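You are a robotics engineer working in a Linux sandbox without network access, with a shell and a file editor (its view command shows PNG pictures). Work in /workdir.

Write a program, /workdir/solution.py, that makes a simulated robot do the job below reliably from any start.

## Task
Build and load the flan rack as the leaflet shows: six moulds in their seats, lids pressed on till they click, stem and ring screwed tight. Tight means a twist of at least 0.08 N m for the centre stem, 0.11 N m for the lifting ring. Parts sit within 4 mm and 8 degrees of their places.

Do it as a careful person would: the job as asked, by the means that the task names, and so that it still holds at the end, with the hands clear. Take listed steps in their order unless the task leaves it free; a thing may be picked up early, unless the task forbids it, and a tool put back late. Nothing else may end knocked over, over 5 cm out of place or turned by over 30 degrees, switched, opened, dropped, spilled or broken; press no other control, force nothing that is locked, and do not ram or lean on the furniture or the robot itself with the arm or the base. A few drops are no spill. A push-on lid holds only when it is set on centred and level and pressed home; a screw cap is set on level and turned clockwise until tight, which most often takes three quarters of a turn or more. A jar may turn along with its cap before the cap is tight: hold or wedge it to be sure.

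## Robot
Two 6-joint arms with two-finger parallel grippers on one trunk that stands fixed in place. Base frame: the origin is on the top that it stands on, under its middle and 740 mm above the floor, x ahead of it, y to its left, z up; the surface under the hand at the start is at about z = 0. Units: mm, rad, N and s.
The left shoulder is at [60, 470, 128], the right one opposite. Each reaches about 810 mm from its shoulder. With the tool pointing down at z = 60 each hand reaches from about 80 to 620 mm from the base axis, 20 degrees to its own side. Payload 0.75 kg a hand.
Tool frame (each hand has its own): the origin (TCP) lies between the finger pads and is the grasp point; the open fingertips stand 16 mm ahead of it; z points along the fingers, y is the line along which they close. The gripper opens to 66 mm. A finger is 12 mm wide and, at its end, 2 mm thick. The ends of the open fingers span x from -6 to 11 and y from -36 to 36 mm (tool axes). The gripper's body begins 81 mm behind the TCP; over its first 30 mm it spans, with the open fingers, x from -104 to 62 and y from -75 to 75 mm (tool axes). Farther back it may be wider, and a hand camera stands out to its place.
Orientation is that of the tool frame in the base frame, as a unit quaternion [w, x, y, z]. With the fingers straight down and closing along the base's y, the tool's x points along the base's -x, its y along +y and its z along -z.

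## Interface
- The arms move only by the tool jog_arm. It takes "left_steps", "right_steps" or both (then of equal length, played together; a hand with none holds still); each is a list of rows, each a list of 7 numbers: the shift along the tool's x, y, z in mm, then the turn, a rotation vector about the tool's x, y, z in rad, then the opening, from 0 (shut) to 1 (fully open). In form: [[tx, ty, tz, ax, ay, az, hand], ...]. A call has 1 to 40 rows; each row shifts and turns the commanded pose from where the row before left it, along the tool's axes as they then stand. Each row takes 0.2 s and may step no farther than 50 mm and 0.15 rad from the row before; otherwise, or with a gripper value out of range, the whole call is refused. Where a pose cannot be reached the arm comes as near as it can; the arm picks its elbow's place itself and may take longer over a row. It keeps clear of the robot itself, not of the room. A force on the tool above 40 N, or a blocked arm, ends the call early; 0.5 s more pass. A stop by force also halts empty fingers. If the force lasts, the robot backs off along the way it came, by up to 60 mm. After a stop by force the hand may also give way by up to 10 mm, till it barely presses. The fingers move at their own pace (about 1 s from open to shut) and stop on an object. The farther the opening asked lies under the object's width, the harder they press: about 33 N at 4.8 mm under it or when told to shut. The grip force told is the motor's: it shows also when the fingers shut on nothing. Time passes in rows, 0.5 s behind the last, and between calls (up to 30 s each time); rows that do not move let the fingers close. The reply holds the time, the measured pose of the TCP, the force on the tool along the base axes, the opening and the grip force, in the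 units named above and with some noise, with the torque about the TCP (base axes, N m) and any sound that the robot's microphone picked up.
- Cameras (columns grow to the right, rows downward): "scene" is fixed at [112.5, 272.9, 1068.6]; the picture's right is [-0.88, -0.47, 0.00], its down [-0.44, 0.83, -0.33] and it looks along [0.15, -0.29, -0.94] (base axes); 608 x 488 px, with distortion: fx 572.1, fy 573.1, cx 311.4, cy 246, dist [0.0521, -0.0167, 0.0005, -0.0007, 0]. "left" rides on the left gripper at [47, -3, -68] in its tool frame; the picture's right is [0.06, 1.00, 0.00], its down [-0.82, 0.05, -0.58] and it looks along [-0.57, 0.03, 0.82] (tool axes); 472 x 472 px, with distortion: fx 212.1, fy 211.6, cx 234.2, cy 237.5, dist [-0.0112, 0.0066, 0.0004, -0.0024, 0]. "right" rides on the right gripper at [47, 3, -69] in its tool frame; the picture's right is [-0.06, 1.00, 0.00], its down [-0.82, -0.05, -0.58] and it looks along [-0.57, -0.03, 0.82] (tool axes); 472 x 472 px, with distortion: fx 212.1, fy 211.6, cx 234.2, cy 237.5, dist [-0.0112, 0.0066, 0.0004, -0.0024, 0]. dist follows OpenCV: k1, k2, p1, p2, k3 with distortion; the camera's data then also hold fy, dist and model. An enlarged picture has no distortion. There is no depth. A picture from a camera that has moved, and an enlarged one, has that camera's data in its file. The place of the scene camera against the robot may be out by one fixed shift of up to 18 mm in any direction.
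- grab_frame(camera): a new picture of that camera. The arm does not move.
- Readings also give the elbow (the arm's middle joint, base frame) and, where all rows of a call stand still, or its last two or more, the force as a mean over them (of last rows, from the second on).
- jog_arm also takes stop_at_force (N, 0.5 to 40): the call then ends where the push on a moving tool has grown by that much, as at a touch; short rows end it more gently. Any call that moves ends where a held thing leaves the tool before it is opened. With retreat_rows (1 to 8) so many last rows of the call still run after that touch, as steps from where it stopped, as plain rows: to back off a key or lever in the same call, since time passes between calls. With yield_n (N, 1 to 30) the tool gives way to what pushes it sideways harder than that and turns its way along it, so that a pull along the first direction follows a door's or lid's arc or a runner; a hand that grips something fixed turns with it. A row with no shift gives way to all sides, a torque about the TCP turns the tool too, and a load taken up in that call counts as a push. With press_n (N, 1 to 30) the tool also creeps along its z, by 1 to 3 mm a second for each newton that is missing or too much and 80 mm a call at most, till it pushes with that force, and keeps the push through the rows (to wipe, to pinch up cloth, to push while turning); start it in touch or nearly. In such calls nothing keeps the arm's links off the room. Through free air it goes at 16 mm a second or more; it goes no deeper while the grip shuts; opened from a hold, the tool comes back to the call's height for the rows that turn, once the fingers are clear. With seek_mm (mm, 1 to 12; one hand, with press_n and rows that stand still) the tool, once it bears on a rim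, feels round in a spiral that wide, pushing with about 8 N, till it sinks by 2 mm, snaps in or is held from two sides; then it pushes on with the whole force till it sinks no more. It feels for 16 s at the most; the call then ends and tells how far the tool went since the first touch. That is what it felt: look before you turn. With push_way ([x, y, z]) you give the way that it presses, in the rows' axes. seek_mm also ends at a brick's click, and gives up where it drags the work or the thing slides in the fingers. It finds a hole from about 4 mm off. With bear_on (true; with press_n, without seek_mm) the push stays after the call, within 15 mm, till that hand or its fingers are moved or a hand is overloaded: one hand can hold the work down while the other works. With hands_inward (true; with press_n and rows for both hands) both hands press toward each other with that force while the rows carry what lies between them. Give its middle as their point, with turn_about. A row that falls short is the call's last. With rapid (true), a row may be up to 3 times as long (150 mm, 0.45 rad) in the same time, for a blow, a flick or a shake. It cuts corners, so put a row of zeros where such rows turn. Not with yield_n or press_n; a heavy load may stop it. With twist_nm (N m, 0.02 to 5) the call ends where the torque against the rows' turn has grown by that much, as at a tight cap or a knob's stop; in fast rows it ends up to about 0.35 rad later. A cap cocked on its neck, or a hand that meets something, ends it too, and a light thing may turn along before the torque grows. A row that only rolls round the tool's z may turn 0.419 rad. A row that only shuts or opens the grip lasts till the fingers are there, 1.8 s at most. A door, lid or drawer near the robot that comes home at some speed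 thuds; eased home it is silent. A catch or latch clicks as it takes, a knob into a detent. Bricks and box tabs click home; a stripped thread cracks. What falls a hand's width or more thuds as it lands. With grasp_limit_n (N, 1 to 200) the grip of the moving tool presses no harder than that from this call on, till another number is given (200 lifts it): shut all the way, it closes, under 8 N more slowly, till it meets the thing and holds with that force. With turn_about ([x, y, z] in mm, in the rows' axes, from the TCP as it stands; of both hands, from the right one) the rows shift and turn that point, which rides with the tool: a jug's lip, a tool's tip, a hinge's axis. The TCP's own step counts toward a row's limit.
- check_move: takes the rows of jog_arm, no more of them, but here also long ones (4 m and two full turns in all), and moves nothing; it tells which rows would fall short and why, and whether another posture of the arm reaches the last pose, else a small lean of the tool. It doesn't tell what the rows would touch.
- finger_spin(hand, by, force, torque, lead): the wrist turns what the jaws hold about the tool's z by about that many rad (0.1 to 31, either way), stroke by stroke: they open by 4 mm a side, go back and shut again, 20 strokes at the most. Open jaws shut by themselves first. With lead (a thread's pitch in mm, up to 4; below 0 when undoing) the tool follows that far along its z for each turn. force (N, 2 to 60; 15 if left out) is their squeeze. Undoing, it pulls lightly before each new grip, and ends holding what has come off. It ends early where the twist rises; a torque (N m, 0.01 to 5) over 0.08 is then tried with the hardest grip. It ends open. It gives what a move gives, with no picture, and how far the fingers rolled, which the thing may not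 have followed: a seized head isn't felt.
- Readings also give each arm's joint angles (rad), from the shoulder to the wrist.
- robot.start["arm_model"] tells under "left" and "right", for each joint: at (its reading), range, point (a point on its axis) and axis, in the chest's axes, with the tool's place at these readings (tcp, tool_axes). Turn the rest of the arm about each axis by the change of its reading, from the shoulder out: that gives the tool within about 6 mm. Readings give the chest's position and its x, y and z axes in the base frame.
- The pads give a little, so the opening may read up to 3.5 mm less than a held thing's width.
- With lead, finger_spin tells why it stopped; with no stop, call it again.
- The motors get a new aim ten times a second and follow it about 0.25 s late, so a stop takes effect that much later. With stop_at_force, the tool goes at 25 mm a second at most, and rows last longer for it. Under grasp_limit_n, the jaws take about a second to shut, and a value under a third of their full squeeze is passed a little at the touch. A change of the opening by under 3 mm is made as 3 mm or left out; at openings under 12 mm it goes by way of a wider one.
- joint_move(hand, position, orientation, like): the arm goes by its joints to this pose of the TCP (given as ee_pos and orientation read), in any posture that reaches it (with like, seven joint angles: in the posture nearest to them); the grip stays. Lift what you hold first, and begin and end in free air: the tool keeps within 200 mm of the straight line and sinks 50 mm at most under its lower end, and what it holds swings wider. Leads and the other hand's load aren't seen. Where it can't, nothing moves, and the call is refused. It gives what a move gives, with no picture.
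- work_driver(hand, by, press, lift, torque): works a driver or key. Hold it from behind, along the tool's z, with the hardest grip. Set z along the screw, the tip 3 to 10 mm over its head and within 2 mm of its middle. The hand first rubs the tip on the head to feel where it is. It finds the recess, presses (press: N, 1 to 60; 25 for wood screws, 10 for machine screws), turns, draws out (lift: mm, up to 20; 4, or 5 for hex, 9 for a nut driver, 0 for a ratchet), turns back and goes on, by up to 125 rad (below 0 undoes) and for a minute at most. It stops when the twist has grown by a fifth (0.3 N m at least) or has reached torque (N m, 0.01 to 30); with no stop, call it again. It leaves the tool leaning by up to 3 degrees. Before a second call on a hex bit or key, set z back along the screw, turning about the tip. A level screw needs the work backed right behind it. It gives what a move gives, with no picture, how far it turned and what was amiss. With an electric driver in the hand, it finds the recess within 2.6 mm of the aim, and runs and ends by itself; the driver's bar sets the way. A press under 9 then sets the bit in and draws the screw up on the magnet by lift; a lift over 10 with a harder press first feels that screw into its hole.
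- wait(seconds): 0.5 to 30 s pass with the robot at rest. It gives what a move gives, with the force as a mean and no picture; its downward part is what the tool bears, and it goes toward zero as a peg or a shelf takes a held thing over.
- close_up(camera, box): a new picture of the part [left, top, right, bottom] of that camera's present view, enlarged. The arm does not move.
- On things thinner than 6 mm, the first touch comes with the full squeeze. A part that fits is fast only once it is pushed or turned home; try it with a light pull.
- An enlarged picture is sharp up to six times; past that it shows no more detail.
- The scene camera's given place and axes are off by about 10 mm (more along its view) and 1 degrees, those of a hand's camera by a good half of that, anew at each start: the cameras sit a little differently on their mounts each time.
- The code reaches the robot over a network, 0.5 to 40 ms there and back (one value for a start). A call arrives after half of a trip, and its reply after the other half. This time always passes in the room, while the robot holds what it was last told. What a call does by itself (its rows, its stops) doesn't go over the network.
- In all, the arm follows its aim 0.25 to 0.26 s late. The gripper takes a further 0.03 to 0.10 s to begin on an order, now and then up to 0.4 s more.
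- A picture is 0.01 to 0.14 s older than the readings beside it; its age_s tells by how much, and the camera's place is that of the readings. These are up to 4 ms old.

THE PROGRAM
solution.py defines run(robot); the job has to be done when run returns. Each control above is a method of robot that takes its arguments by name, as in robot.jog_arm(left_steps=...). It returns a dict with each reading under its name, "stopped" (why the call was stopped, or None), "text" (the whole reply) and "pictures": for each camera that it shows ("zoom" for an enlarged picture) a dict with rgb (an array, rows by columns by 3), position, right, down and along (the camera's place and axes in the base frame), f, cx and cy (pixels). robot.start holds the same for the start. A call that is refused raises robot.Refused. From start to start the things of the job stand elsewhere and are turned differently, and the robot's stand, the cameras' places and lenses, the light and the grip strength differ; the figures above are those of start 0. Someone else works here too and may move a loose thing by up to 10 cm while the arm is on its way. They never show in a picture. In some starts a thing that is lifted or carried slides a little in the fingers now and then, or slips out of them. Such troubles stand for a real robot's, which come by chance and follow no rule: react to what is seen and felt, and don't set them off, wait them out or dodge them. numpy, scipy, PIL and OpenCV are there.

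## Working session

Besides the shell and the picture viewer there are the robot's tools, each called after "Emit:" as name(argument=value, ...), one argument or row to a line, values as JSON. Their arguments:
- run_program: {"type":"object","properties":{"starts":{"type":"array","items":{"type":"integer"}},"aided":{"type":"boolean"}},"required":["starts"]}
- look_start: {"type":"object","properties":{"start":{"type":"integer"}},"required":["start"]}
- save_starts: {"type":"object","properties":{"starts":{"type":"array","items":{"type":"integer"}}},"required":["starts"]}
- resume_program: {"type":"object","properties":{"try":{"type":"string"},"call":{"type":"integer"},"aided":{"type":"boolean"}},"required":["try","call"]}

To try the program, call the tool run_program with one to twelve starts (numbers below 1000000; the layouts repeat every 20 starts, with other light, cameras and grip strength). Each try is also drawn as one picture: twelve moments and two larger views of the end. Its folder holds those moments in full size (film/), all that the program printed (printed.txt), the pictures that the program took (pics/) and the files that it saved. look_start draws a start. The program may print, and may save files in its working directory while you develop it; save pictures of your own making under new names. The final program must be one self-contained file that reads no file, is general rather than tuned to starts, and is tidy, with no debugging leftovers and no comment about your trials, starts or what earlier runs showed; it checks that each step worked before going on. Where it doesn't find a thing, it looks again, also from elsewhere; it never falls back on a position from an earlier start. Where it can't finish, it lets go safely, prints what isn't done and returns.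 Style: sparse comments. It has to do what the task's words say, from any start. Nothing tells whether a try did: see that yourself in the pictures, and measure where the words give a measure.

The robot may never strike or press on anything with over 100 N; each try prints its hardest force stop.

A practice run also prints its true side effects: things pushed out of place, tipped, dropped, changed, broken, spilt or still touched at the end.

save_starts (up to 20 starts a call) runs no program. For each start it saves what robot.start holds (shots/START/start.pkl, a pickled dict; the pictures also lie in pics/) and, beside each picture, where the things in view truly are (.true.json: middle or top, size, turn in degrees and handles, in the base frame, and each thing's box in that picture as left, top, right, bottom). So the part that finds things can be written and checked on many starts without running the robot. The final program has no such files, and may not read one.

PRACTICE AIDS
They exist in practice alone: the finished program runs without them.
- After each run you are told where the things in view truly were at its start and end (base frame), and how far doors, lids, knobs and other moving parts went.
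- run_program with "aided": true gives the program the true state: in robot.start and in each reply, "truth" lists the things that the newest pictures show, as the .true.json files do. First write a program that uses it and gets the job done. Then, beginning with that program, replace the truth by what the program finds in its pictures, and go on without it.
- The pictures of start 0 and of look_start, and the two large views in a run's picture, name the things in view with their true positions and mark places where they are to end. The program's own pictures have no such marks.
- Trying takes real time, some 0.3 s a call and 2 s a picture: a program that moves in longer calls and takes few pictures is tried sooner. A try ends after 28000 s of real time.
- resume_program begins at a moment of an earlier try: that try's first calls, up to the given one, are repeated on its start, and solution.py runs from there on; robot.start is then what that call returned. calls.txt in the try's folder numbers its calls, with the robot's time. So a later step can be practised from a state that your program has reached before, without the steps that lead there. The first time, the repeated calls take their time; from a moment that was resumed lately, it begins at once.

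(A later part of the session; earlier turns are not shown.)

```bash
cd /workdir; cat src/j_hands.py
```

```text
# ---------------------------------------------------------------- picking and placing

ON_AXIS = np.array([0.5, 0, 10])  # where the fingers take a part that the wrist is to turn
YAWS = np.arange(0, 360, 15) * DEG
ROLL_END = 2.8
# For each part: the heights over its seat at which it first meets its guide and at which the fit gets close,
# and how far off it may be there.
ENTRIES = {STEM: (8, 8, 0.8), MOULD: (5, 5, 1.3), LID: (6, 4.5, 0.6), PILLAR: (14, 14, 0.8),
           UPPER: (70, 60, 0.7), SLEEVE: (46, 36, 0.7), RING: (8, 8, 0.7)}
STOOD_UP = (MOULD, LID, SLEEVE)  # parts that are set upright before they are fitted
DETOUR = 90  # the cost of laying a part down to take it anew


def held_lying(local):
    return local.axis[2] > -np.cos(42 * DEG)


class Worker(Watcher):
    def grasp_pose(self, thing, yaw, lean, pad=PAD):
        R = pointing(0, lean)
        return thing.pose @ level(UP * GRIPS[thing.shape][0], yaw) @ Pose(-R @ pad, R)

    def holds_on(self, thing):
        """The ways (yaw, lean) to take a thing as it stands or lies."""
        if not thing.pose.lies:
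            # A wide part is taken leaning, so that the camera sees past it.
            leans = (13, 21, 30, 38) if thing.shape in (MOULD, LID) else (0, 10, 20, 30)
            return list(itertools.product(YAWS, np.array(leans) * DEG))
        flat = bearing(thing.pose.R.T @ UP)
        leans = np.arange(62 if thing.shape is RING else 50, 100, 4) * DEG
        ways = itertools.product((flat, flat + np.pi), np.r_[leans, -leans])
        ways = [way for way in ways if self.grasp_pose(thing, *way).axis[2] < -np.cos(38 * DEG)]
        if not ways:
            raise Trouble(f"the {thing.shape.name} lies on its head")
        return ways

    def onward(self, arm, thing, local, support, seat):
        """A cost for going on with a part that is held so."""
        if held_lying(local) and thing.shape in STOOD_UP:
            return DETOUR + min(crowding(local.inv(HAND_CORNERS)[:, 2].min()), DETOUR)
        return min(self.way_in(arm, thing, local, support, seat, YAWS[::2])[0], DETOUR if held_lying(local) else 500)

    def pick(self, arm, thing, support=None, seat=None):
        """Takes a thing, after a close look at it, in a way that suits its seat, and lifts it a little."""
        height, _, opening = GRIPS[thing.shape]
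        room = self.gauge(arm, opening, ignore=[thing], floor=-30)
        if thing.shape is SLEEVE and thing.pose.axis @ unit(thing.pose.p - arm.chain.shoulder) > 0.1:
            # Either end will do for its top, and the nearer one is handier.
            thing.pose = thing.pose @ Pose(SLEEVE.height * UP, rot([np.pi, 0, 0]))

        @functools.cache
        def later(lean):
            return self.onward(arm, thing, self.grasp_pose(thing, 0, lean).inv @ thing.pose, support, seat) if support else 0

        def cost(way):
            poses = [self.grasp_pose(thing, *way) + rise * UP for rise in (0, 20, 45)]
            return effort(arm, *poses[::2]) + crowding(min(map(room, poses))) + 30 * abs(way[1]) + later(way[1])

        way = min(self.holds_on(thing), key=cost)
        arm.grip = opening
        self.travel(arm, self.grasp_pose(thing, *way) + 45 * UP)
        tip = tipping(thing, 0.08)
        for rise, slack in ((24, 5), (0, 2)):
            if not self.refit(thing, arm.look(thing.cloud), [slack, slack, 2, tip, tip, 0.05]):
                self.forget(thing)
                raise Trouble(f"the {thing.shape.name} is not where it was")
            goal = self.grasp_pose(thing, *way)
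            arm.lower(goal + rise * UP, learn=1 if rise else 0.7)
        if not self.shut_on(arm, thing, goal):
            self.forget(thing)
            raise Trouble(f"the fingers missed the {thing.shape.name}")
        arm.held, arm.clicked, thing.home = thing, False, thing.pose
        thing.hand_to(arm)
        # The fingers centre the part and square it to their faces.
        centre = thing.local(UP * height) * [1, 0, 1]
        R = swing(thing.local.axis, unit(thing.local.axis * [1, 0, 1])) @ thing.local.R
        thing.local = Pose(centre - R[:, 2] * height, R)
        arm.lift(34 * UP)
        self.check_held(arm)

    def shut_on(self, arm, thing, goal):
        for _ in range(3):
            miss = np.abs(goal.inv(arm.pose(PAD)) - PAD)
            if (miss < [1.2, 1.5, 2]).all():
                break
            if norm(miss) > 14:
                raise Trouble(f"the hand is kept from the {thing.shape.name}")
            arm.lower(goal)
        arm.set_grip(0)
        return self.holds(arm, thing)

    def set_down(self, arm, pose):
        """Sets the held part down loose."""
        thing = arm.held
        goal = pose @ thing.local.inv
        self.travel(arm, goal + 36 * UP)
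        arm.lower(goal + 18 * UP, learn=1)
        arm.lower(goal + 3 * UP)
        if self.sink(arm, lambda: thing.pose.p[2] - pose.p[2] + 3, 5) > 18:
            raise Trouble(f"the {thing.shape.name} doesn't come down on the table")
        self.release(arm, None)
        arm.lift(60 * UP, speed=15)

    def put_aside(self, arm):
        """Sets the held part down where a wide one first stood and there is room now, so that it is handy to take."""
        thing, shape = arm.held, arm.held.shape
        if shape in DECK:
            return self.set_down(arm, thing.home)
        rests = []
        if held_lying(thing.local):
            rests += [rest @ level(0 * UP, np.pi / 2 - bearing(-thing.local.R[2])) for rest in lying(shape, 30, [0])]
        if shape in STOOD_UP or not rests:
            rests += [level(0 * UP, yaw) for yaw in YAWS[::2]]
        spots = [pose.p + shift for first, pose in self.scenery[arm.side][1]
                 if first in (BASE, MOULD, LID, shape) and pose.tilt < 0.2
                 for shift in (thirds(45) if first is BASE else [0])]
        room = self.gauge(arm, GRIPS[shape][2], floor=-30, load=False)
        others = KDTree(np.vstack([other.cloud[:, :2] for other in self.things if other is not thing]))

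        def cost(pose):
            gap = others.query(pose(shape.cloud)[:, :2])[0].min()
            if gap < 5:
                return np.inf
            tools = [pose @ thing.local.inv + rise * UP for rise in (0, 60)]
            total = effort(arm, *tools) + crowding(min(gap - 10, *map(room, tools))) + apart(pose.p, thing.pose.p) / 100
            if pose.lies and total < np.inf:
                laid = Thing(shape, pose)
                tools = [self.grasp_pose(laid, *way) for way in self.holds_on(laid) if abs(way[1]) < 63 * DEG]
                total += DETOUR + min((effort(arm, tool) + crowding(room(tool)) for tool in tools), default=np.inf)
            return total

        self.set_down(arm, min((rest + spot for rest in rests for spot in spots), key=cost))

    def outward(self, thing, target):
        """On the upper tier a part comes in from the side, past the ring."""
        return (target.p - self.base.pose.p) * [0.3, 0.3, 0] * bool(self.upper) * (thing.shape in (MOULD, LID))

    def blindness(self, arm, tool, shape, local, support):
        """A cost for what the camera would miss, from that pose, of the rack, of a mould and of the held part."""
        view, tier = arm.eye(tool), self.tier
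        view.blockers = [(other.shape, other.pose) for other in self.things if isinstance(other.carrier, Thing)
                         and other is not tier and other is not support and other.pose.p[2] > tier.pose.p[2]]
        cost = 50 * (1 - view.shows((tool @ local)(shape.cloud[::4])).mean()) + 40 * max(view.pose.axis[2] + 0.25, 0)
        view.blockers += [(Fingers(GRIPS[shape][1]), tool), (shape, tool @ local)]
        circle = np.array([heading(a) for a in YAWS])
        cost += 40 * max(0.35 - view.shows(tier.pose(BASE.radius * circle + DECK[tier.shape] * UP)).mean(), 0)
        if support.shape is MOULD:
            cost += 30 * max(0.5 - view.shows(support.pose(MOULD.radius * circle + MOULD.height * UP)).mean(), 0)
        return cost

    def way_in(self, arm, thing, local, support, seat, yaws):
        """The cost and the yaw of the best way to bring a part, held so, onto its seat."""
        first, close, _ = ENTRIES[thing.shape]
        room = self.gauge(arm, GRIPS[thing.shape][2], ignore=[thing], floor=0, load=False)
        outward = self.outward(thing, support.pose @ seat)

        def cost(yaw):
            home = support.pose @ seat @ level(0 * UP, yaw) @ local.inv
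            poses = [home, home + (close + 20) * UP, home + (first + 45) * UP + outward]
            total = effort(arm, *poses) + crowding(min(map(room, poses)))
            if total < np.inf and thing.shape is not UPPER:
                looks = [home + (first + 18) * UP + shift for shift in (0, outward)]
                total += np.mean([self.blindness(arm, tool, thing.shape, local, support) for tool in looks])
            return total

        return min((cost(yaw), yaw) for yaw in yaws)

    def place(self, arm, support, seat):
        """Sets the held part on a seat of the support."""
        thing, held_at = arm.held, arm.held.local.axis
        first, close, slack = ENTRIES[thing.shape]

        def tool(height, bias=0):
            return support.pose @ seat @ level(height * UP + bias, yaw) @ thing.local.inv

        def offset():
            return (support.pose @ seat).inv(thing.pose.p)

        def look():
            self.check_held(arm)
            if thing.local.axis @ held_at < np.cos(12 * DEG):
                raise Trouble(f"the {thing.shape.name} has turned in the fingers")
            if thing.shape is not UPPER:
                view = arm.look(self.tier.cloud)
                self.check_rack(view)
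                if support.shape is MOULD:
                    self.centre_mould(support, view)
                if thing.shape in (SLEEVE, RING):
                    self.centre_stem(view)

        if norm(offset()[:2]) < 4 and offset()[2] < close and self.push_home(arm, support, seat):
            return
        outward = self.outward(thing, support.pose @ seat)
        _, yaw = self.way_in(arm, thing, thing.local, support, seat, YAWS[::8] if thing.shape is UPPER else YAWS)
        log("yaw", yaw / DEG, _)
        self.travel(arm, tool(first + 32) + outward)
        look()
        arm.lower(tool(first + 18) + outward, 1, outward)
        # Each miss makes the spot that was tried less likely to be the right one.
        spots = block(np.arange(-4, 4.1, 0.25), np.arange(-4, 4.1, 0.25), [0])
        odds = np.exp(-0.5 * (norm(spots, axis=1) / 1.2) ** 2)
        drift = np.zeros(3)
        for _ in range(6 if thing.shape is UPPER else 12):
            look()
            bias = spots[odds.argmax()] - drift
            for attempt in range(7):
                arm.lower(tool(close + 4, bias), free=outward)
                tried = offset()
                if apart(tried, bias) < slack + 0.1 * attempt and close + 1 < tried[2] < close + 7:
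                    break
            log("offset", attempt, tried, bias)
            if self.push_home(arm, support, seat):
                return
            log("STUCK", thing.shape.name, offset())
            if not close - 25 < offset()[2] < first + 3:
                break
            drift = np.clip(offset() - tried, -1.4, 1.4) * [0.5, 0.5, 0]
            odds *= 1 - 0.7 * np.exp(-0.5 * (norm((spots - tried - drift)[:, :2], axis=1) / 1.0) ** 2)
            arm.relax()
            arm.lift((first + 18 - offset()[2]) * UP)
        raise Trouble(f"the {thing.shape.name} doesn't go into its place")

    def sink(self, arm, height, rim=0.0):
        """Lowers the held part till its height is gone or it sticks, gently near the rim; gives the height left."""
        start, top, force = arm.aim, height(), 0
        lead = np.clip(top - rim + 3, 4, 9)
        while height() > 1.2 and force <= (15 if 4 < height() < rim - 4 else 6):
            before = height()
            arm.bear_down(start, top - before + min(lead, before + 2), force)
            gain = before - height()
            log("sink", round(before, 1), round(height(), 1), round(lead, 1), force)
            # An aim far ahead of a stuck part would push it sideways, so force takes the place of lead.
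            lead, force = (7, 0) if gain > 0.7 * lead else (2.5, 3 if gain > 1 else force + 3)
        return height()

    def push_home(self, arm, support, seat):
        thing = arm.held
        rim = ENTRIES[thing.shape][1]

        def height():
            return (support.pose @ seat).inv(thing.pose.p)[2]

        if thing.shape is LID:
            if self.sink(arm, height, rim) > 3:
                # A lid that hangs on the rim may drop in as the push comes off.
                arm.relax()
            return height() < 3 and self.snap(arm)
        if thing.shape is not UPPER:
            return self.sink(arm, height, rim) < 3.2
        if self.sink(arm, lambda: height() - 15, rim - 15) > 3:
            return False
        # Where the upper rack lands on the pillars' pins, it is raised and turned a little.
        for turn in np.array([0, 0, 1.5, -1.5, 3, -3]) * DEG:
            self.check_held(arm)
            for _ in range(4):
                miss = wrap(support.pose.yaw + turn - thing.pose.yaw, TURN / 3)
                log("PINS", turn / DEG, round(miss / DEG, 1), (support.pose @ seat).inv(thing.pose.p))
                if abs(miss) > 0.4 * DEG:
                    arm.bear_down(arm.aim, 0, turn=miss)
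            if self.sink(arm, height, 9) < 3.2:
                return True
            log("JIGGLE", height())
            arm.relax()
            arm.lift(max(15 - height(), 3) * UP, speed=3)
        return False

    def snap(self, arm):
        """Pushes the lid down, a little harder each time, till it has clicked."""
        start = arm.aim
        for force in range(3, 40, 3):
            if not arm.clicked:
                reply = arm.bear_down(start, 0, force)
                log("press", force, arm.pose(PAD), reply[arm.side + "_ft_force"])
                if reply["stopped"] or reply[arm.side + "_ft_force"][2] > 35:
                    break
        return arm.clicked

    def release(self, arm, carrier):
        thing = arm.held
        arm.relax()
        thing.hand_to(carrier)
        arm.held = None
        arm.set_grip(GRIPS[thing.shape][2])

    def leave(self, arm, support, seat):
        """Lets go, backs off and sees that the part sits in its place."""
        thing = arm.held
        self.release(arm, support)
        thing.local = seat @ level(0 * UP, thing.local.yaw)
        arm.lift(30 * unit(UP - arm.pose.axis))
        view = arm.look(np.vstack([self.tier.cloud, thing.cloud]))
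        if thing.shape is not UPPER:
            self.sees_rack(view)
        # The upper rack hides the rest, and may have dragged it along.
        play = {UPPER: 10, LID: 5}.get(thing.shape, 3.5)
        spread = [0.4 * play, 0.4 * play, 4, 0.03, 0.03, 0.04]
        seen = self.refit(thing, view, spread) or self.refit(thing, self.inspect(arm, thing), spread)
        pose, (x, y, z) = thing.pose, thing.local.p - seat.p
        log("seated", thing.shape.name, thing.local.p - seat.p, thing.local.tilt / DEG)
        if not seen or np.hypot(x, y) > play or z > 3.5 or thing.local.tilt > 4 * DEG:
            thing.hand_to(None)
            raise Trouble(f"the {thing.shape.name} is not in its place")
        thing.local = seat @ level(0 * UP, thing.local.yaw)
        if thing.shape is MOULD:
            self.centre_mould(thing, view)
        if thing.shape is UPPER:
            self.upper = thing
            self.move_rack(pose)
        return thing

    def regrip(self, arm, thing):
        """Takes a screwed part anew, with the wrist wound back."""
        arm.grip = GRIPS[thing.shape][2]
        options = [(arm.chain.reach(self.grasp_pose(thing, yaw, 0, ON_AXIS)), yaw)
                   for yaw in (YAWS[::12] if thing.shape is RING else YAWS)]
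        yaw = min((q[5], yaw) for q, yaw in options if q is not None and q[5] > -ROLL_END)[1]
        above = self.grasp_pose(thing, yaw, 0, ON_AXIS) + 18 * UP
        if apart(arm.pose.p, above.p) < 8 and arm.pose.axis[2] < -0.995:
            arm.lift((above.p - arm.pose.p)[2] * UP)
            arm.roll(arm.chain.reach(above, margin=0)[5] - arm.aim[5], 0.35)
        else:
            self.travel(arm, above + 40 * UP)
            arm.go(above)
        view = arm.look()
        self.check_rack(view)
        self.refit(thing, view, [0.5, 0.5, 2, 0.01, 0.01, 0.1], 0.14)
        log("screwed", thing.local.p)
        goal = self.grasp_pose(thing, yaw, 0, ON_AXIS)
        arm.lower(goal)
        if not self.shut_on(arm, thing, goal):
            raise Trouble(f"the fingers missed the {thing.shape.name}")
        arm.bear_down(arm.aim, 4)

    def find_loop(self, arm, ring):
        """Sees how the ring is turned, since the fingers may have slipped on it."""
        view = self.shade(arm.look(ring.cloud), ring)
        ring.pose = max((ring.pose @ level(0 * UP, yaw) for yaw in np.arange(-90, 90, 5) * DEG),
                        key=lambda pose: quick_score(RING, pose, view))

    def screw(self, arm, thing, twist, home):
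        """Turns a part clockwise, stroke by stroke, till it is down at its home height and takes that twist."""
        stops = 0
        for _ in range(24):
            self.regrip(arm, thing)
            start = arm.q[5]
            if stops:
                stopped = arm.roll(0.9, 0.03, twist_nm=twist + 0.01)["stopped"]
            else:
                stopped = arm.roll(ROLL_END - arm.aim[5], 0.16, twist_nm=0.06)["stopped"]
            stops = stops + 1 if stopped else 0
            if stops > 1:
                # A stop lets the wrist spring back, so the last pull has none: the fingers slip before it can strip.
                arm.roll(0.4, 0.04)
                log("PULL", arm.robot.wait(seconds=0.5)[arm.side + "_wrist_torque"], (arm.aim - arm.q)[5])
            thing.local = thing.local @ level(0 * UP, start - arm.q[5])
            arm.relax()
            arm.set_grip(GRIPS[thing.shape][2])
            if thing.shape is RING:
                self.find_loop(arm, thing)
            if stops > (1 if thing.local.p[2] < home + 2 else 3):
                arm.lift(60 * UP)
                return
        raise Trouble(f"the {thing.shape.name} doesn't get tight")
```

```bash
cd /workdir; cat src/k_job.py
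```

```text
# ---------------------------------------------------------------- the job

CALIBRATION_VIEWS = ((0, -10, 0, 270), (-70, -10, 15, 230), (-70, -10, -15, 260), (0, 15, 0, 220), (0, -10, 20, 240),
                     (70, -10, 15, 260), (70, -10, -15, 230), (0, -25, 0, 220), (0, -10, -20, 240), (0, 0, 0, 190))


class Job(Worker):
    def __init__(self, robot):
        super().__init__()
        self.left, self.right = Arm(robot, "left"), Arm(robot, "right")

    def other(self, arm):
        return self.right if arm is self.left else self.left

    def park(self, arm):
        spot = Pose([240, np.sign(arm.chain.shoulder[1]) * 340, 215], pointing(0))
        if norm(arm.pose.p - spot.p) > 30:
            self.travel(arm, spot)

    def use(self, arm):
        self.park(self.other(arm))
        return arm

    def sight_base(self, arm):
        for x, y in ((240, 90), (330, 60), (220, -30), (150, 60), (330, 190)):
            arm.go(within_reach(arm, Pose([x, y * np.sign(arm.chain.shoulder[1]), 230], pointing(0))))
            for fit in find_racks(arm.look(), BASE):
                return fit.pose.p * [1, 1, 0]
        raise Trouble("the footed rack is not to be seen")

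    @staticmethod
    def find_fingers(arm, views):
        """The fingers' pose in the camera's frame."""
        for view in views:
            view.pose, view.blockers = arm.chain.told_mount, []
        fits = [fit_shape(Fingers(arm.opening), Pose(), views, [6, 6, 6, 0.01, 0.01, 0.015], (24, 12, 6, 3, 2), Pose(start))
                for start in block((0, -10, 10), (0, -8, 8), (0, -8, 8))]
        log("fingers", round(fits[0].score, 2), fits[0].pose.p, round(max(f.score for f in fits), 2), max(fits, key=lambda fit: fit.merit).pose.p)
        return arm.chain.told_mount.inv @ max(fits, key=lambda fit: fit.merit).pose

    def calibrate(self, arm):
        """Looks at the footed rack from all sides to learn how far the arm's readings are off."""
        centre = self.base.pose.p if self.base else self.sight_base(arm)
        for _ in range(4):
            arm.chain.errors[:] = 0
            out, room, sightings, views = bearing(centre - arm.chain.shoulder), self.gauge(arm), [], []
            for yaw, lean, side, distance in CALIBRATION_VIEWS:
                for tilt in np.arange(0, 55, 5) * DEG:
                    turn = Pose(centre, rot(np.cross(heading(out), UP) * tilt) @ rot(heading(out) * side * DEG))
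                    goal = turn @ arm.viewpoint(0 * UP, out + yaw * DEG, lean * DEG, distance)
                    goal.p[2] = max(goal.p[2], 190)
                    if arm.chain.reach(goal) is not None and room(goal) > 10:
                        self.travel(arm, goal)
                        views.append(arm.look())
                        for fit in find_racks(views[-1], BASE)[:1]:
                            sightings.append((arm.q, views[-1].pose.inv @ fit.pose))
                        break
            if len(sightings) >= 8:
                fingers = self.find_fingers(arm, views[::2])
                rack, fitting = arm.chain.calibrate(sightings, fingers)
                if self.base and apart(rack.p, self.base.pose.p) < 50:
                    rack, fitting = arm.chain.calibrate(sightings, fingers, self.base.pose)
                if fitting.sum() >= 8 and fitting[-2:].any():
                    self.things = [thing for thing in self.things if thing is not self.base]
                    self.base = Thing(BASE, rack)
                    self.things.append(self.base)
                    return
            centre = self.sight_base(arm)
        raise Trouble(f"the {arm.side} arm's camera and readings don't agree")

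    def prepare(self):
        for arm in (self.left, self.right):
            self.calibrate(self.use(arm))
            self.survey(arm)
        self.fence()

    def persist(self, arm, step, *args):
        """Does a step, and after trouble takes stock and does it again."""
        arm.setbacks = []
        for failures in range(7):
            try:
                if failures:
                    self.recover(arm, failures)
                self.use(arm)
                if any(self.missing(arm, shape) for shape in STOCK[arm.side]):
                    self.survey(arm, [arm.look()])
                return step(arm, *args)
            except (Trouble, ValueError) as trouble:
                arm.setbacks.append(arm.q)
                log("TROUBLE", repr(trouble))
                if failures == 6:
                    raise
                print(f"{trouble}: looking again")

    def back_off(self, arm):
        """Rises clear, with the fingers open if they are empty."""
        arm.relax()
        if arm.held and not self.holds(arm, arm.held):
            self.forget(arm.held)
            arm.held = None
        if not arm.held:
            arm.set_grip(max(arm.grip, min(arm.opening + 20, FULL_OPENING)))
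        arm.lift(np.clip(230 - arm.pose.p[2], 0, 70) * UP)

    def recover(self, arm, failures):
        self.back_off(arm)
        if arm.held and arm.held.shape is not STEM and not arm.clicked and (arm.held.shape in DECK or failures > 1):
            self.put_aside(arm)
        if not self.covered:
            self.find_rack(arm)

    def centre_base(self, arm):
        """Carries the footed rack to where both arms reach all over it."""
        base = self.base
        cloud = np.vstack([thing.cloud for thing in self.things if thing is not base])

        def cost(spot):
            gap = norm(cloud[:, :2] - spot[:2], axis=1).min() - BASE.radius
            return apart(spot, (215, 0)) + abs(spot[1]) + 4 * max(30 - gap, 0)

        spot = min((np.array([x, y, 0.0]) for x in range(175, 270, 10) for y in range(-40, 41, 10)), key=cost)
        self.pick(arm, base)
        self.set_down(arm, level(spot, base.pose.yaw - wrap(base.pose.yaw - np.pi / 3, TURN / 3)))
        self.check_rack(arm.look())

    def install(self, arm, shape, support, seat):
        """Fetches a part and leaves it on its seat."""
        if not arm.held:
            if shape is UPPER and not self.covered:
                self.find_rack(arm)
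            thing = min(self.loose(shape), key=lambda thing: apart(thing.pose.p, support.pose(seat)))
            self.pick(arm, thing, support, Pose(seat))
        thing = arm.held
        for _ in range(2):
            if held_lying(thing.local) and self.onward(arm, thing, thing.local, support, Pose(seat)) >= DETOUR:
                self.put_aside(arm)
                self.pick(arm, thing, support, Pose(seat))
        self.place(arm, support, Pose(seat))
        return self.leave(arm, support, Pose(seat))

    def fit(self, shape, support, seat):
        """The part that sits on that seat, which is fetched if there is none."""
        arm = self.left if shape in STOCK["left"] else self.right
        seated = [thing for thing in self.carried(support) if norm(thing.local.p - seat) < 10]
        return seated[0] if seated else self.persist(arm, self.install, shape, support, seat)

    def fit_base(self):
        self.persist(min((self.left, self.right), key=lambda arm: apart(arm.chain.shoulder, self.base.pose.p)),
                     self.centre_base)

    def fit_stem(self):
        self.stem = self.fit(STEM, self.base, 20 * UP)
        self.persist(self.right, self.screw, self.stem, 0.08, 16)
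        self.stem.local = Pose(DECK[BASE] * UP)

    def fit_moulds(self):
        for seat in SEATS:
            self.fit(MOULD, self.tier, seat + (DECK[self.tier.shape] + MOULD_FOOT) * UP)

    def fit_lids(self):
        for mould in self.carried(self.tier):
            if mould.shape is MOULD:
                self.fit(LID, mould, LID_FOOT * UP)

    def fit_pillars(self):
        for peg in PEGS:
            self.fit(PILLAR, self.base, peg + 16 * UP)

    def check_tier(self):
        for _ in range(3):
            if self.persist(self.right if self.upper else self.left, self.audit):
                return
            self.fit_moulds()
            self.fit_lids()
            self.fit_pillars()
        raise Trouble("parts keep leaving their places")

    def fit_upper(self):
        self.fit(UPPER, self.base, 84 * UP)

    def fit_sleeve(self):
        self.fit(SLEEVE, self.upper, 24 * UP)

    def fit_ring(self):
        self.persist(self.right, self.screw, self.fit(RING, self.upper, 62 * UP), 0.11, 58)

    def steps(self):
        return [("finding the parts", self.prepare), ("setting out the footed rack", self.fit_base),
                ("the centre stem", self.fit_stem), ("the lower moulds", self.fit_moulds),
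                ("the lower lids", self.fit_lids), ("the pillars", self.fit_pillars),
                ("checking the lower tier", self.check_tier), ("the upper rack", self.fit_upper),
                ("the sleeve", self.fit_sleeve), ("the lifting ring", self.fit_ring),
                ("the upper moulds", self.fit_moulds), ("the upper lids", self.fit_lids),
                ("checking the upper tier", self.check_tier)]

    def finish(self):
        """Puts back whatever is still held and takes both hands clear."""
        for arm in sorted((self.left, self.right), key=lambda arm: abs(arm.pose.p[1])):
            self.back_off(arm)
            if arm.held:
                self.put_aside(arm)
            self.park(arm)


def run(robot):
    job = Job(robot)
    failures = (Trouble, ValueError, robot.Refused)
    steps = job.steps()
    try:
        while steps:
            steps[0][1]()
            steps.pop(0)
        print("The rack is built and loaded.")
    except failures as trouble:
        print(f"Stopped: {trouble}. Not done: {', '.join(name for name, _ in steps)}.")
    try:
        job.finish()
    except failures as trouble:
        print(f"The hands are not parked: {trouble}.")
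```

```bash
cd /workdir; cat src/a_base.py src/b_shape.py src/c_parts.py
```

```text
"""Builds and loads the flan rack, guided by the two hand cameras."""
import contextlib
import copy
import functools
import itertools

import cv2
import numpy as np
from scipy.optimize import least_squares
from scipy.spatial import ConvexHull, KDTree
from scipy.spatial.transform import Rotation

cv2.setNumThreads(1)
UP = np.array([0.0, 0.0, 1.0])
DEG = np.pi / 180
TURN = 2 * np.pi
norm = np.linalg.norm


class Trouble(Exception):
    """A step did not work."""


class Unreachable(Trouble):
    """No way was found for a move, and nothing has moved."""


# ---------------------------------------------------------------- geometry

def unit(v):
    return v / (norm(v, axis=-1, keepdims=True) + 1e-12)


def skew(v):
    return np.array([[0, -v[2], v[1]], [v[2], 0, -v[0]], [-v[1], v[0], 0]])


def rot(v):
    return cv2.Rodrigues(np.array(v, float))[0]


def rotvec(R):
    return Rotation.from_matrix(R).as_rotvec()


def swing(a, b):
    """The shortest rotation that takes direction a to direction b."""
    axis = np.cross(a, b)
    return rot(unit(axis) * np.arctan2(norm(axis), np.dot(a, b)))


def wrap(angle, period=TURN):
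    return (angle + period / 2) % period - period / 2


def heading(angle):
    return np.array([np.cos(angle), np.sin(angle), 0.0])


def bearing(v):
    return np.arctan2(v[1], v[0])


def apart(a, b):
    return np.hypot(a[0] - b[0], a[1] - b[1])


class Pose:
    def __init__(self, p=(0, 0, 0), R=None):
        self.p = np.array(p, float)
        self.R = np.eye(3) if R is None else R

    def __matmul__(self, other):
        return Pose(self.p + self.R @ other.p, self.R @ other.R)

    def __call__(self, points):
        return np.asarray(points, float) @ self.R.T + self.p

    def __add__(self, shift):
        return Pose(self.p + shift, self.R)

    @property
    def inv(self):
        return Pose(-self.R.T @ self.p, self.R.T)

    @property
    def axis(self):
        return self.R[:, 2]

    @property
    def tilt(self):
        return np.arccos(np.clip(self.R[2, 2], -1, 1))

    @property
    def lies(self):
        return self.tilt > 45 * DEG

    @property
    def yaw(self):
        return np.arctan2(self.R[1, 0] - self.R[0, 1], self.R[0, 0] + self.R[1, 1])

    def moved(self, x):
        return Pose(self.p + x[:3], rot(x[3:]) @ self.R)

    def minus(self, other):
        return np.r_[self.p - other.p, rotvec(self.R @ other.R.T)]


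def level(p, yaw=0.0):
    return Pose(p, rot(UP * yaw))


# ---------------------------------------------------------------- shapes

class Shape:
    """Turned bodies (centre, profile of radius and height) and perhaps a wire loop."""

    def __init__(self, name, bodies, loop=None, colour=None):
        self.name, self.loop, self.colour = name, loop, colour
        rings, walls = [], []
        for centre, profile in bodies:
            corners = np.array(profile, float)
            normals = unit(np.diff(corners, axis=0)[:, ::-1] * [1, -1])
            for i, (a, b) in enumerate(zip(corners, corners[1:])):
                walls.append([*centre, *a, *b, *normals[i]])
            for i, corner in enumerate(corners):
                before, after = normals[max(i - 1, 0)], normals[min(i, len(normals) - 1)]
                if corner[0] > 0 and (before @ after < 0.995 or i in (0, len(normals))):
                    rings.append([*centre, *corner, *unit(before + after)])
        self.rings, self.walls = np.array(rings), np.array(walls)
        self.radius = (np.hypot(self.rings[:, 0], self.rings[:, 1]) + self.rings[:, 2]).max()
        self.height = self.rings[:, 3].max()
        cloud = [r * heading(a) + [cx, cy, z]
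                 for cx, cy, r0, z0, r1, z1, _, _ in walls
                 for r, z in np.linspace((r0, z0), (r1, z1), 2 + int(np.hypot(r1 - r0, z1 - z0) / 9))[1:]
                 for a in np.linspace(0, TURN, 6 + int(r * 0.7), endpoint=False)]
        if loop:
            self.radius, self.height = loop[1] + loop[2], sum(loop)
            cloud += [self.radius * heading(a)[[0, 2, 1]] + loop[0] * UP for a in np.linspace(0, TURN, 16)]
        self.cloud = np.unique(np.round(cloud, 1), axis=0)

    def middle(self, pose):
        return pose(UP * self.height / 2)

    def hides(self, points, eye):
        """Which points this shape hides from the eye, all in the shape's own frame."""
        cx, cy, r0, z0, r1, z1 = self.walls[:, :6].T
        d = eye - points
        x, y, z = points[:, :1] - cx, points[:, 1:2] - cy, points[:, 2:]
        dx, dy, dz = d[:, :1], d[:, 1:2], d[:, 2:] + 1e-9
        flat = z0 == z1
        t = (z0 - z) / dz
        r = np.hypot(x + t * dx, y + t * dy)
        hit = flat & (t > 0) & (t < 1) & ((r - r0) * (r - r1) < 0)
        k = (r1 - r0) / np.where(flat, 1, z1 - z0)
        r = r0 + k * (z - z0)
        a = dx * dx + dy * dy - (k * dz) ** 2 + 1e-9
        b = x * dx + y * dy - r * k * dz
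        square = b * b - a * (x * x + y * y - r * r)
        for sign in (-1, 1):
            t = (sign * np.sqrt(np.abs(square)) - b) / a
            at = z + t * dz
            hit |= ~flat & (square > 0) & (t > 0) & (t < 1) & ((at - z0) * (at - z1) < 0)
        hit = hit.any(1)
        if self.loop:
            height, big, small = self.loop
            t = ((height * UP - points) * unit(d)).sum(1)[:, None] + np.arange(-21, 22, 1.5)
            ray = points[:, None] + t[..., None] * unit(d)[:, None]
            off = np.hypot(np.hypot(ray[..., 0], ray[..., 2] - height) - big, ray[..., 1])
            hit |= ((t > 1) & (off < np.where(t > 20, small + 1.5, small - 0.4))).any(1)
        return hit

    def edges(self, eye, pitch):
        """Points and tangents of the creases and outlines that the eye can see."""
        found = []
        for cx, cy, r, z, nr, nz in self.rings:
            count = int(np.clip(TURN * r / pitch, 10, 110))
            a = (np.arange(count) + 0.37) * TURN / count
            out = np.c_[np.cos(a), np.sin(a), 0 * a]
            if abs(eye[2] - z) < 0.04 * norm(eye):
                # Seen edge-on, the circles of one face would all count the same line.
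                out = out[(out @ (eye - [cx, cy, z]) > 0) & (nr > 0)]
            found.append((r * out + [cx, cy, z], np.cross(UP, out), nr * out + nz * UP))
        for cx, cy, r0, z0, r1, z1, nr, nz in self.walls:
            if abs(z1 - z0) < 3 or nr < 0.5:
                continue
            to = eye - [cx, cy, z0]
            cosine = (r0 - nz / nr * to[2]) / (np.hypot(to[0], to[1]) + 1e-9)
            if abs(cosine) > 0.98:
                continue
            count = max(2, int(abs(z1 - z0) / pitch))
            s = (np.arange(count)[:, None] + 0.5) / count
            for sign in (-1, 1):
                out = heading(bearing(to) + sign * np.arccos(cosine))
                along = (r1 - r0) * out + (z1 - z0) * UP
                found.append((r0 * out + [cx, cy, z0] + s * along, unit(along) + 0 * s, nr * out + nz * UP + 0 * s))
        if self.loop:
            height, big, small = self.loop
            a = np.linspace(-2.3, 2.3, max(12, int(4.6 * big / pitch)))
            facet = a - wrap(a - np.pi / 14, np.pi / 7)
            radius = big * np.cos(np.pi / 14) / np.cos(a - facet)
            middle = np.c_[radius * np.sin(a), 0 * a, height + radius * np.cos(a)]
            along = np.c_[np.cos(facet), 0 * a, -np.sin(facet)]
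            out = unit(np.cross(along, eye - middle))
            found += [(middle + small * out, along, out), (middle - small * out, along, -out)]
        points, tangents, normals = (np.vstack(part) for part in zip(*found))
        seen = ~self.hides(points + 0.15 * normals, eye)
        return points[seen], tangents[seen]


class Fingers:
    """The two fingers at a given opening, in the tool's frame."""
    radius, height = 30, 0
    corners = np.array([(-1.4, -0.2, 14.9), (8.4, -0.2, 14.9), (8.4, 2, 14.9), (-1.4, 2, 14.9), (-24.7, 6.4, -52),
                        (19.3, 24.2, -37), (-25, 25, -52), (27, 6.4, -50), (27, 25, -50), (-18, 24, -35)])

    def __init__(self, opening):
        self.sides = [(self.corners + [0, opening / 2, 0]) * [1, sign, 1] for sign in (-1, 1)]
        self.faces = [ConvexHull(side).equations for side in self.sides]

    @staticmethod
    def colour(c):
        return c.max(-1) < 110

    def hides(self, points, eye):
        hit = np.zeros(len(points), bool)
        for faces in self.faces:
            outside = points @ faces[:, :3].T + faces[:, 3] - 0.7
            rate = (eye - points) @ faces[:, :3].T + 1e-9
            t = -outside / rate
            hit |= np.where(rate < 0, t, 0).max(1).clip(0) < np.where(rate > 0, t, 1).min(1)
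        return hit

    def edges(self, eye, pitch):
        found = []
        for side in self.sides:
            for a, b, end, count in ((0, 1, 1, 12), (0, 4, 0.35, 24), (2, 5, 0.4, 24)):
                s = np.linspace(0.1, 0.9, count)[:, None] * end
                found.append((side[a] + s * (side[b] - side[a]), unit(side[b] - side[a]) + 0 * s))
        return tuple(np.vstack(part) for part in zip(*found))


def thirds(radius, phase=0.0):
    return [radius * heading(phase + k * TURN / 3) for k in range(3)]


def is_blue(c):
    return c[..., 2] - 0.6 * c[..., 0] - 0.4 * c[..., 1] > 0.06 * (c.sum(-1) + 30)


def is_red(c):
    return c[..., 0] - c[..., 1] > np.maximum(35, 3 * (c[..., 1] - c[..., 2]))


def is_metal(c):
    return (np.ptp(c, axis=-1) < 0.33 * c.max(-1)) & (c.max(-1) > 65)


def is_black(c):
    return (c.max(-1) < 85) & (np.ptp(c, axis=-1) < 22)


def is_brass(c):
    return (c[..., 2] < 0.5 * c[..., 1]) & (c[..., 1] > 0.5 * c[..., 0])


def seat_bodies(z):
    return [(c[:2], [(25.5, z), (25.5, z + 5), (23.3, z + 5), (22.1, z + 3.8), (22.1, z)]) for c in SEATS]


PEGS, SEATS = thirds(69.0), thirds(47.0, np.pi / 3)
AXIS = (0, 0)
TRAY_TOP = 8.0
BASE = Shape("footed rack",
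             [(AXIS, [(0, 9.8), (80.9, 9.8), (80.9, 16), (0, 16)]),
              (AXIS, [(2.8, 16), (2.8, 27), (1.8, 28), (0, 28)])]
             + [(c[:2], [(3.5, 16), (3.5, 28.9), (2.4, 30), (0, 30)]) for c in PEGS] + seat_bodies(16),
             colour=is_blue)
UPPER = Shape("upper rack",
              [(AXIS, [(5.9, 0), (80.9, 0), (80.9, 4), (11, 4), (11, 24), (5.9, 24), (5.9, 0)])]
              + [(c[:2], [(4.5, 4), (4.5, 0)]) for c in PEGS] + seat_bodies(4),
              colour=is_blue)
MOULD = Shape("mould", [(AXIS, [(0, 0), (19.8, 0), (20.8, 1), (20.8, 6), (26, 32), (26, 40), (23, 40), (23, 32),
                                (18, 5.8), (0, 5.8)])], colour=is_metal)
LID = Shape("lid", [(AXIS, [(0, 0), (28.7, 0), (28.7, 8), (6.9, 8), (6.9, 20), (5.5, 21.4), (0, 21.4)])],
            colour=is_red)
PILLAR = Shape("pillar", [(AXIS, [(0, 0), (7, 0), (7, 68), (3.5, 68), (3.5, 75.9), (2.4, 77), (0, 77)])],
               colour=is_metal)
SLEEVE = Shape("sleeve", [(AXIS, [(0, 0), (9.5, 0), (9.5, 34), (6, 34), (6, 0)])], colour=is_black)
STEM = Shape("stem", [(AXIS, [(0, 0), (7, 0), (7, 66.8), (5, 68), (5, 126.4), (3, 127.6), (3, 137), (2, 138), (0, 138)])],
             colour=is_metal)
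RING = Shape("ring", [(AXIS, [(4.2, 0), (11, 0), (11, 15), (9.2, 16.2), (0, 16.2)])], loop=(31.3, 17.1, 2.8),
             colour=is_brass)
DECK = {BASE: 16, UPPER: 4}  # the height of each rack's top face
MOULD_FOOT, LID_FOOT = 1.0, 35.2  # how high a mould stands over its deck, and a lid over its mould's foot
```

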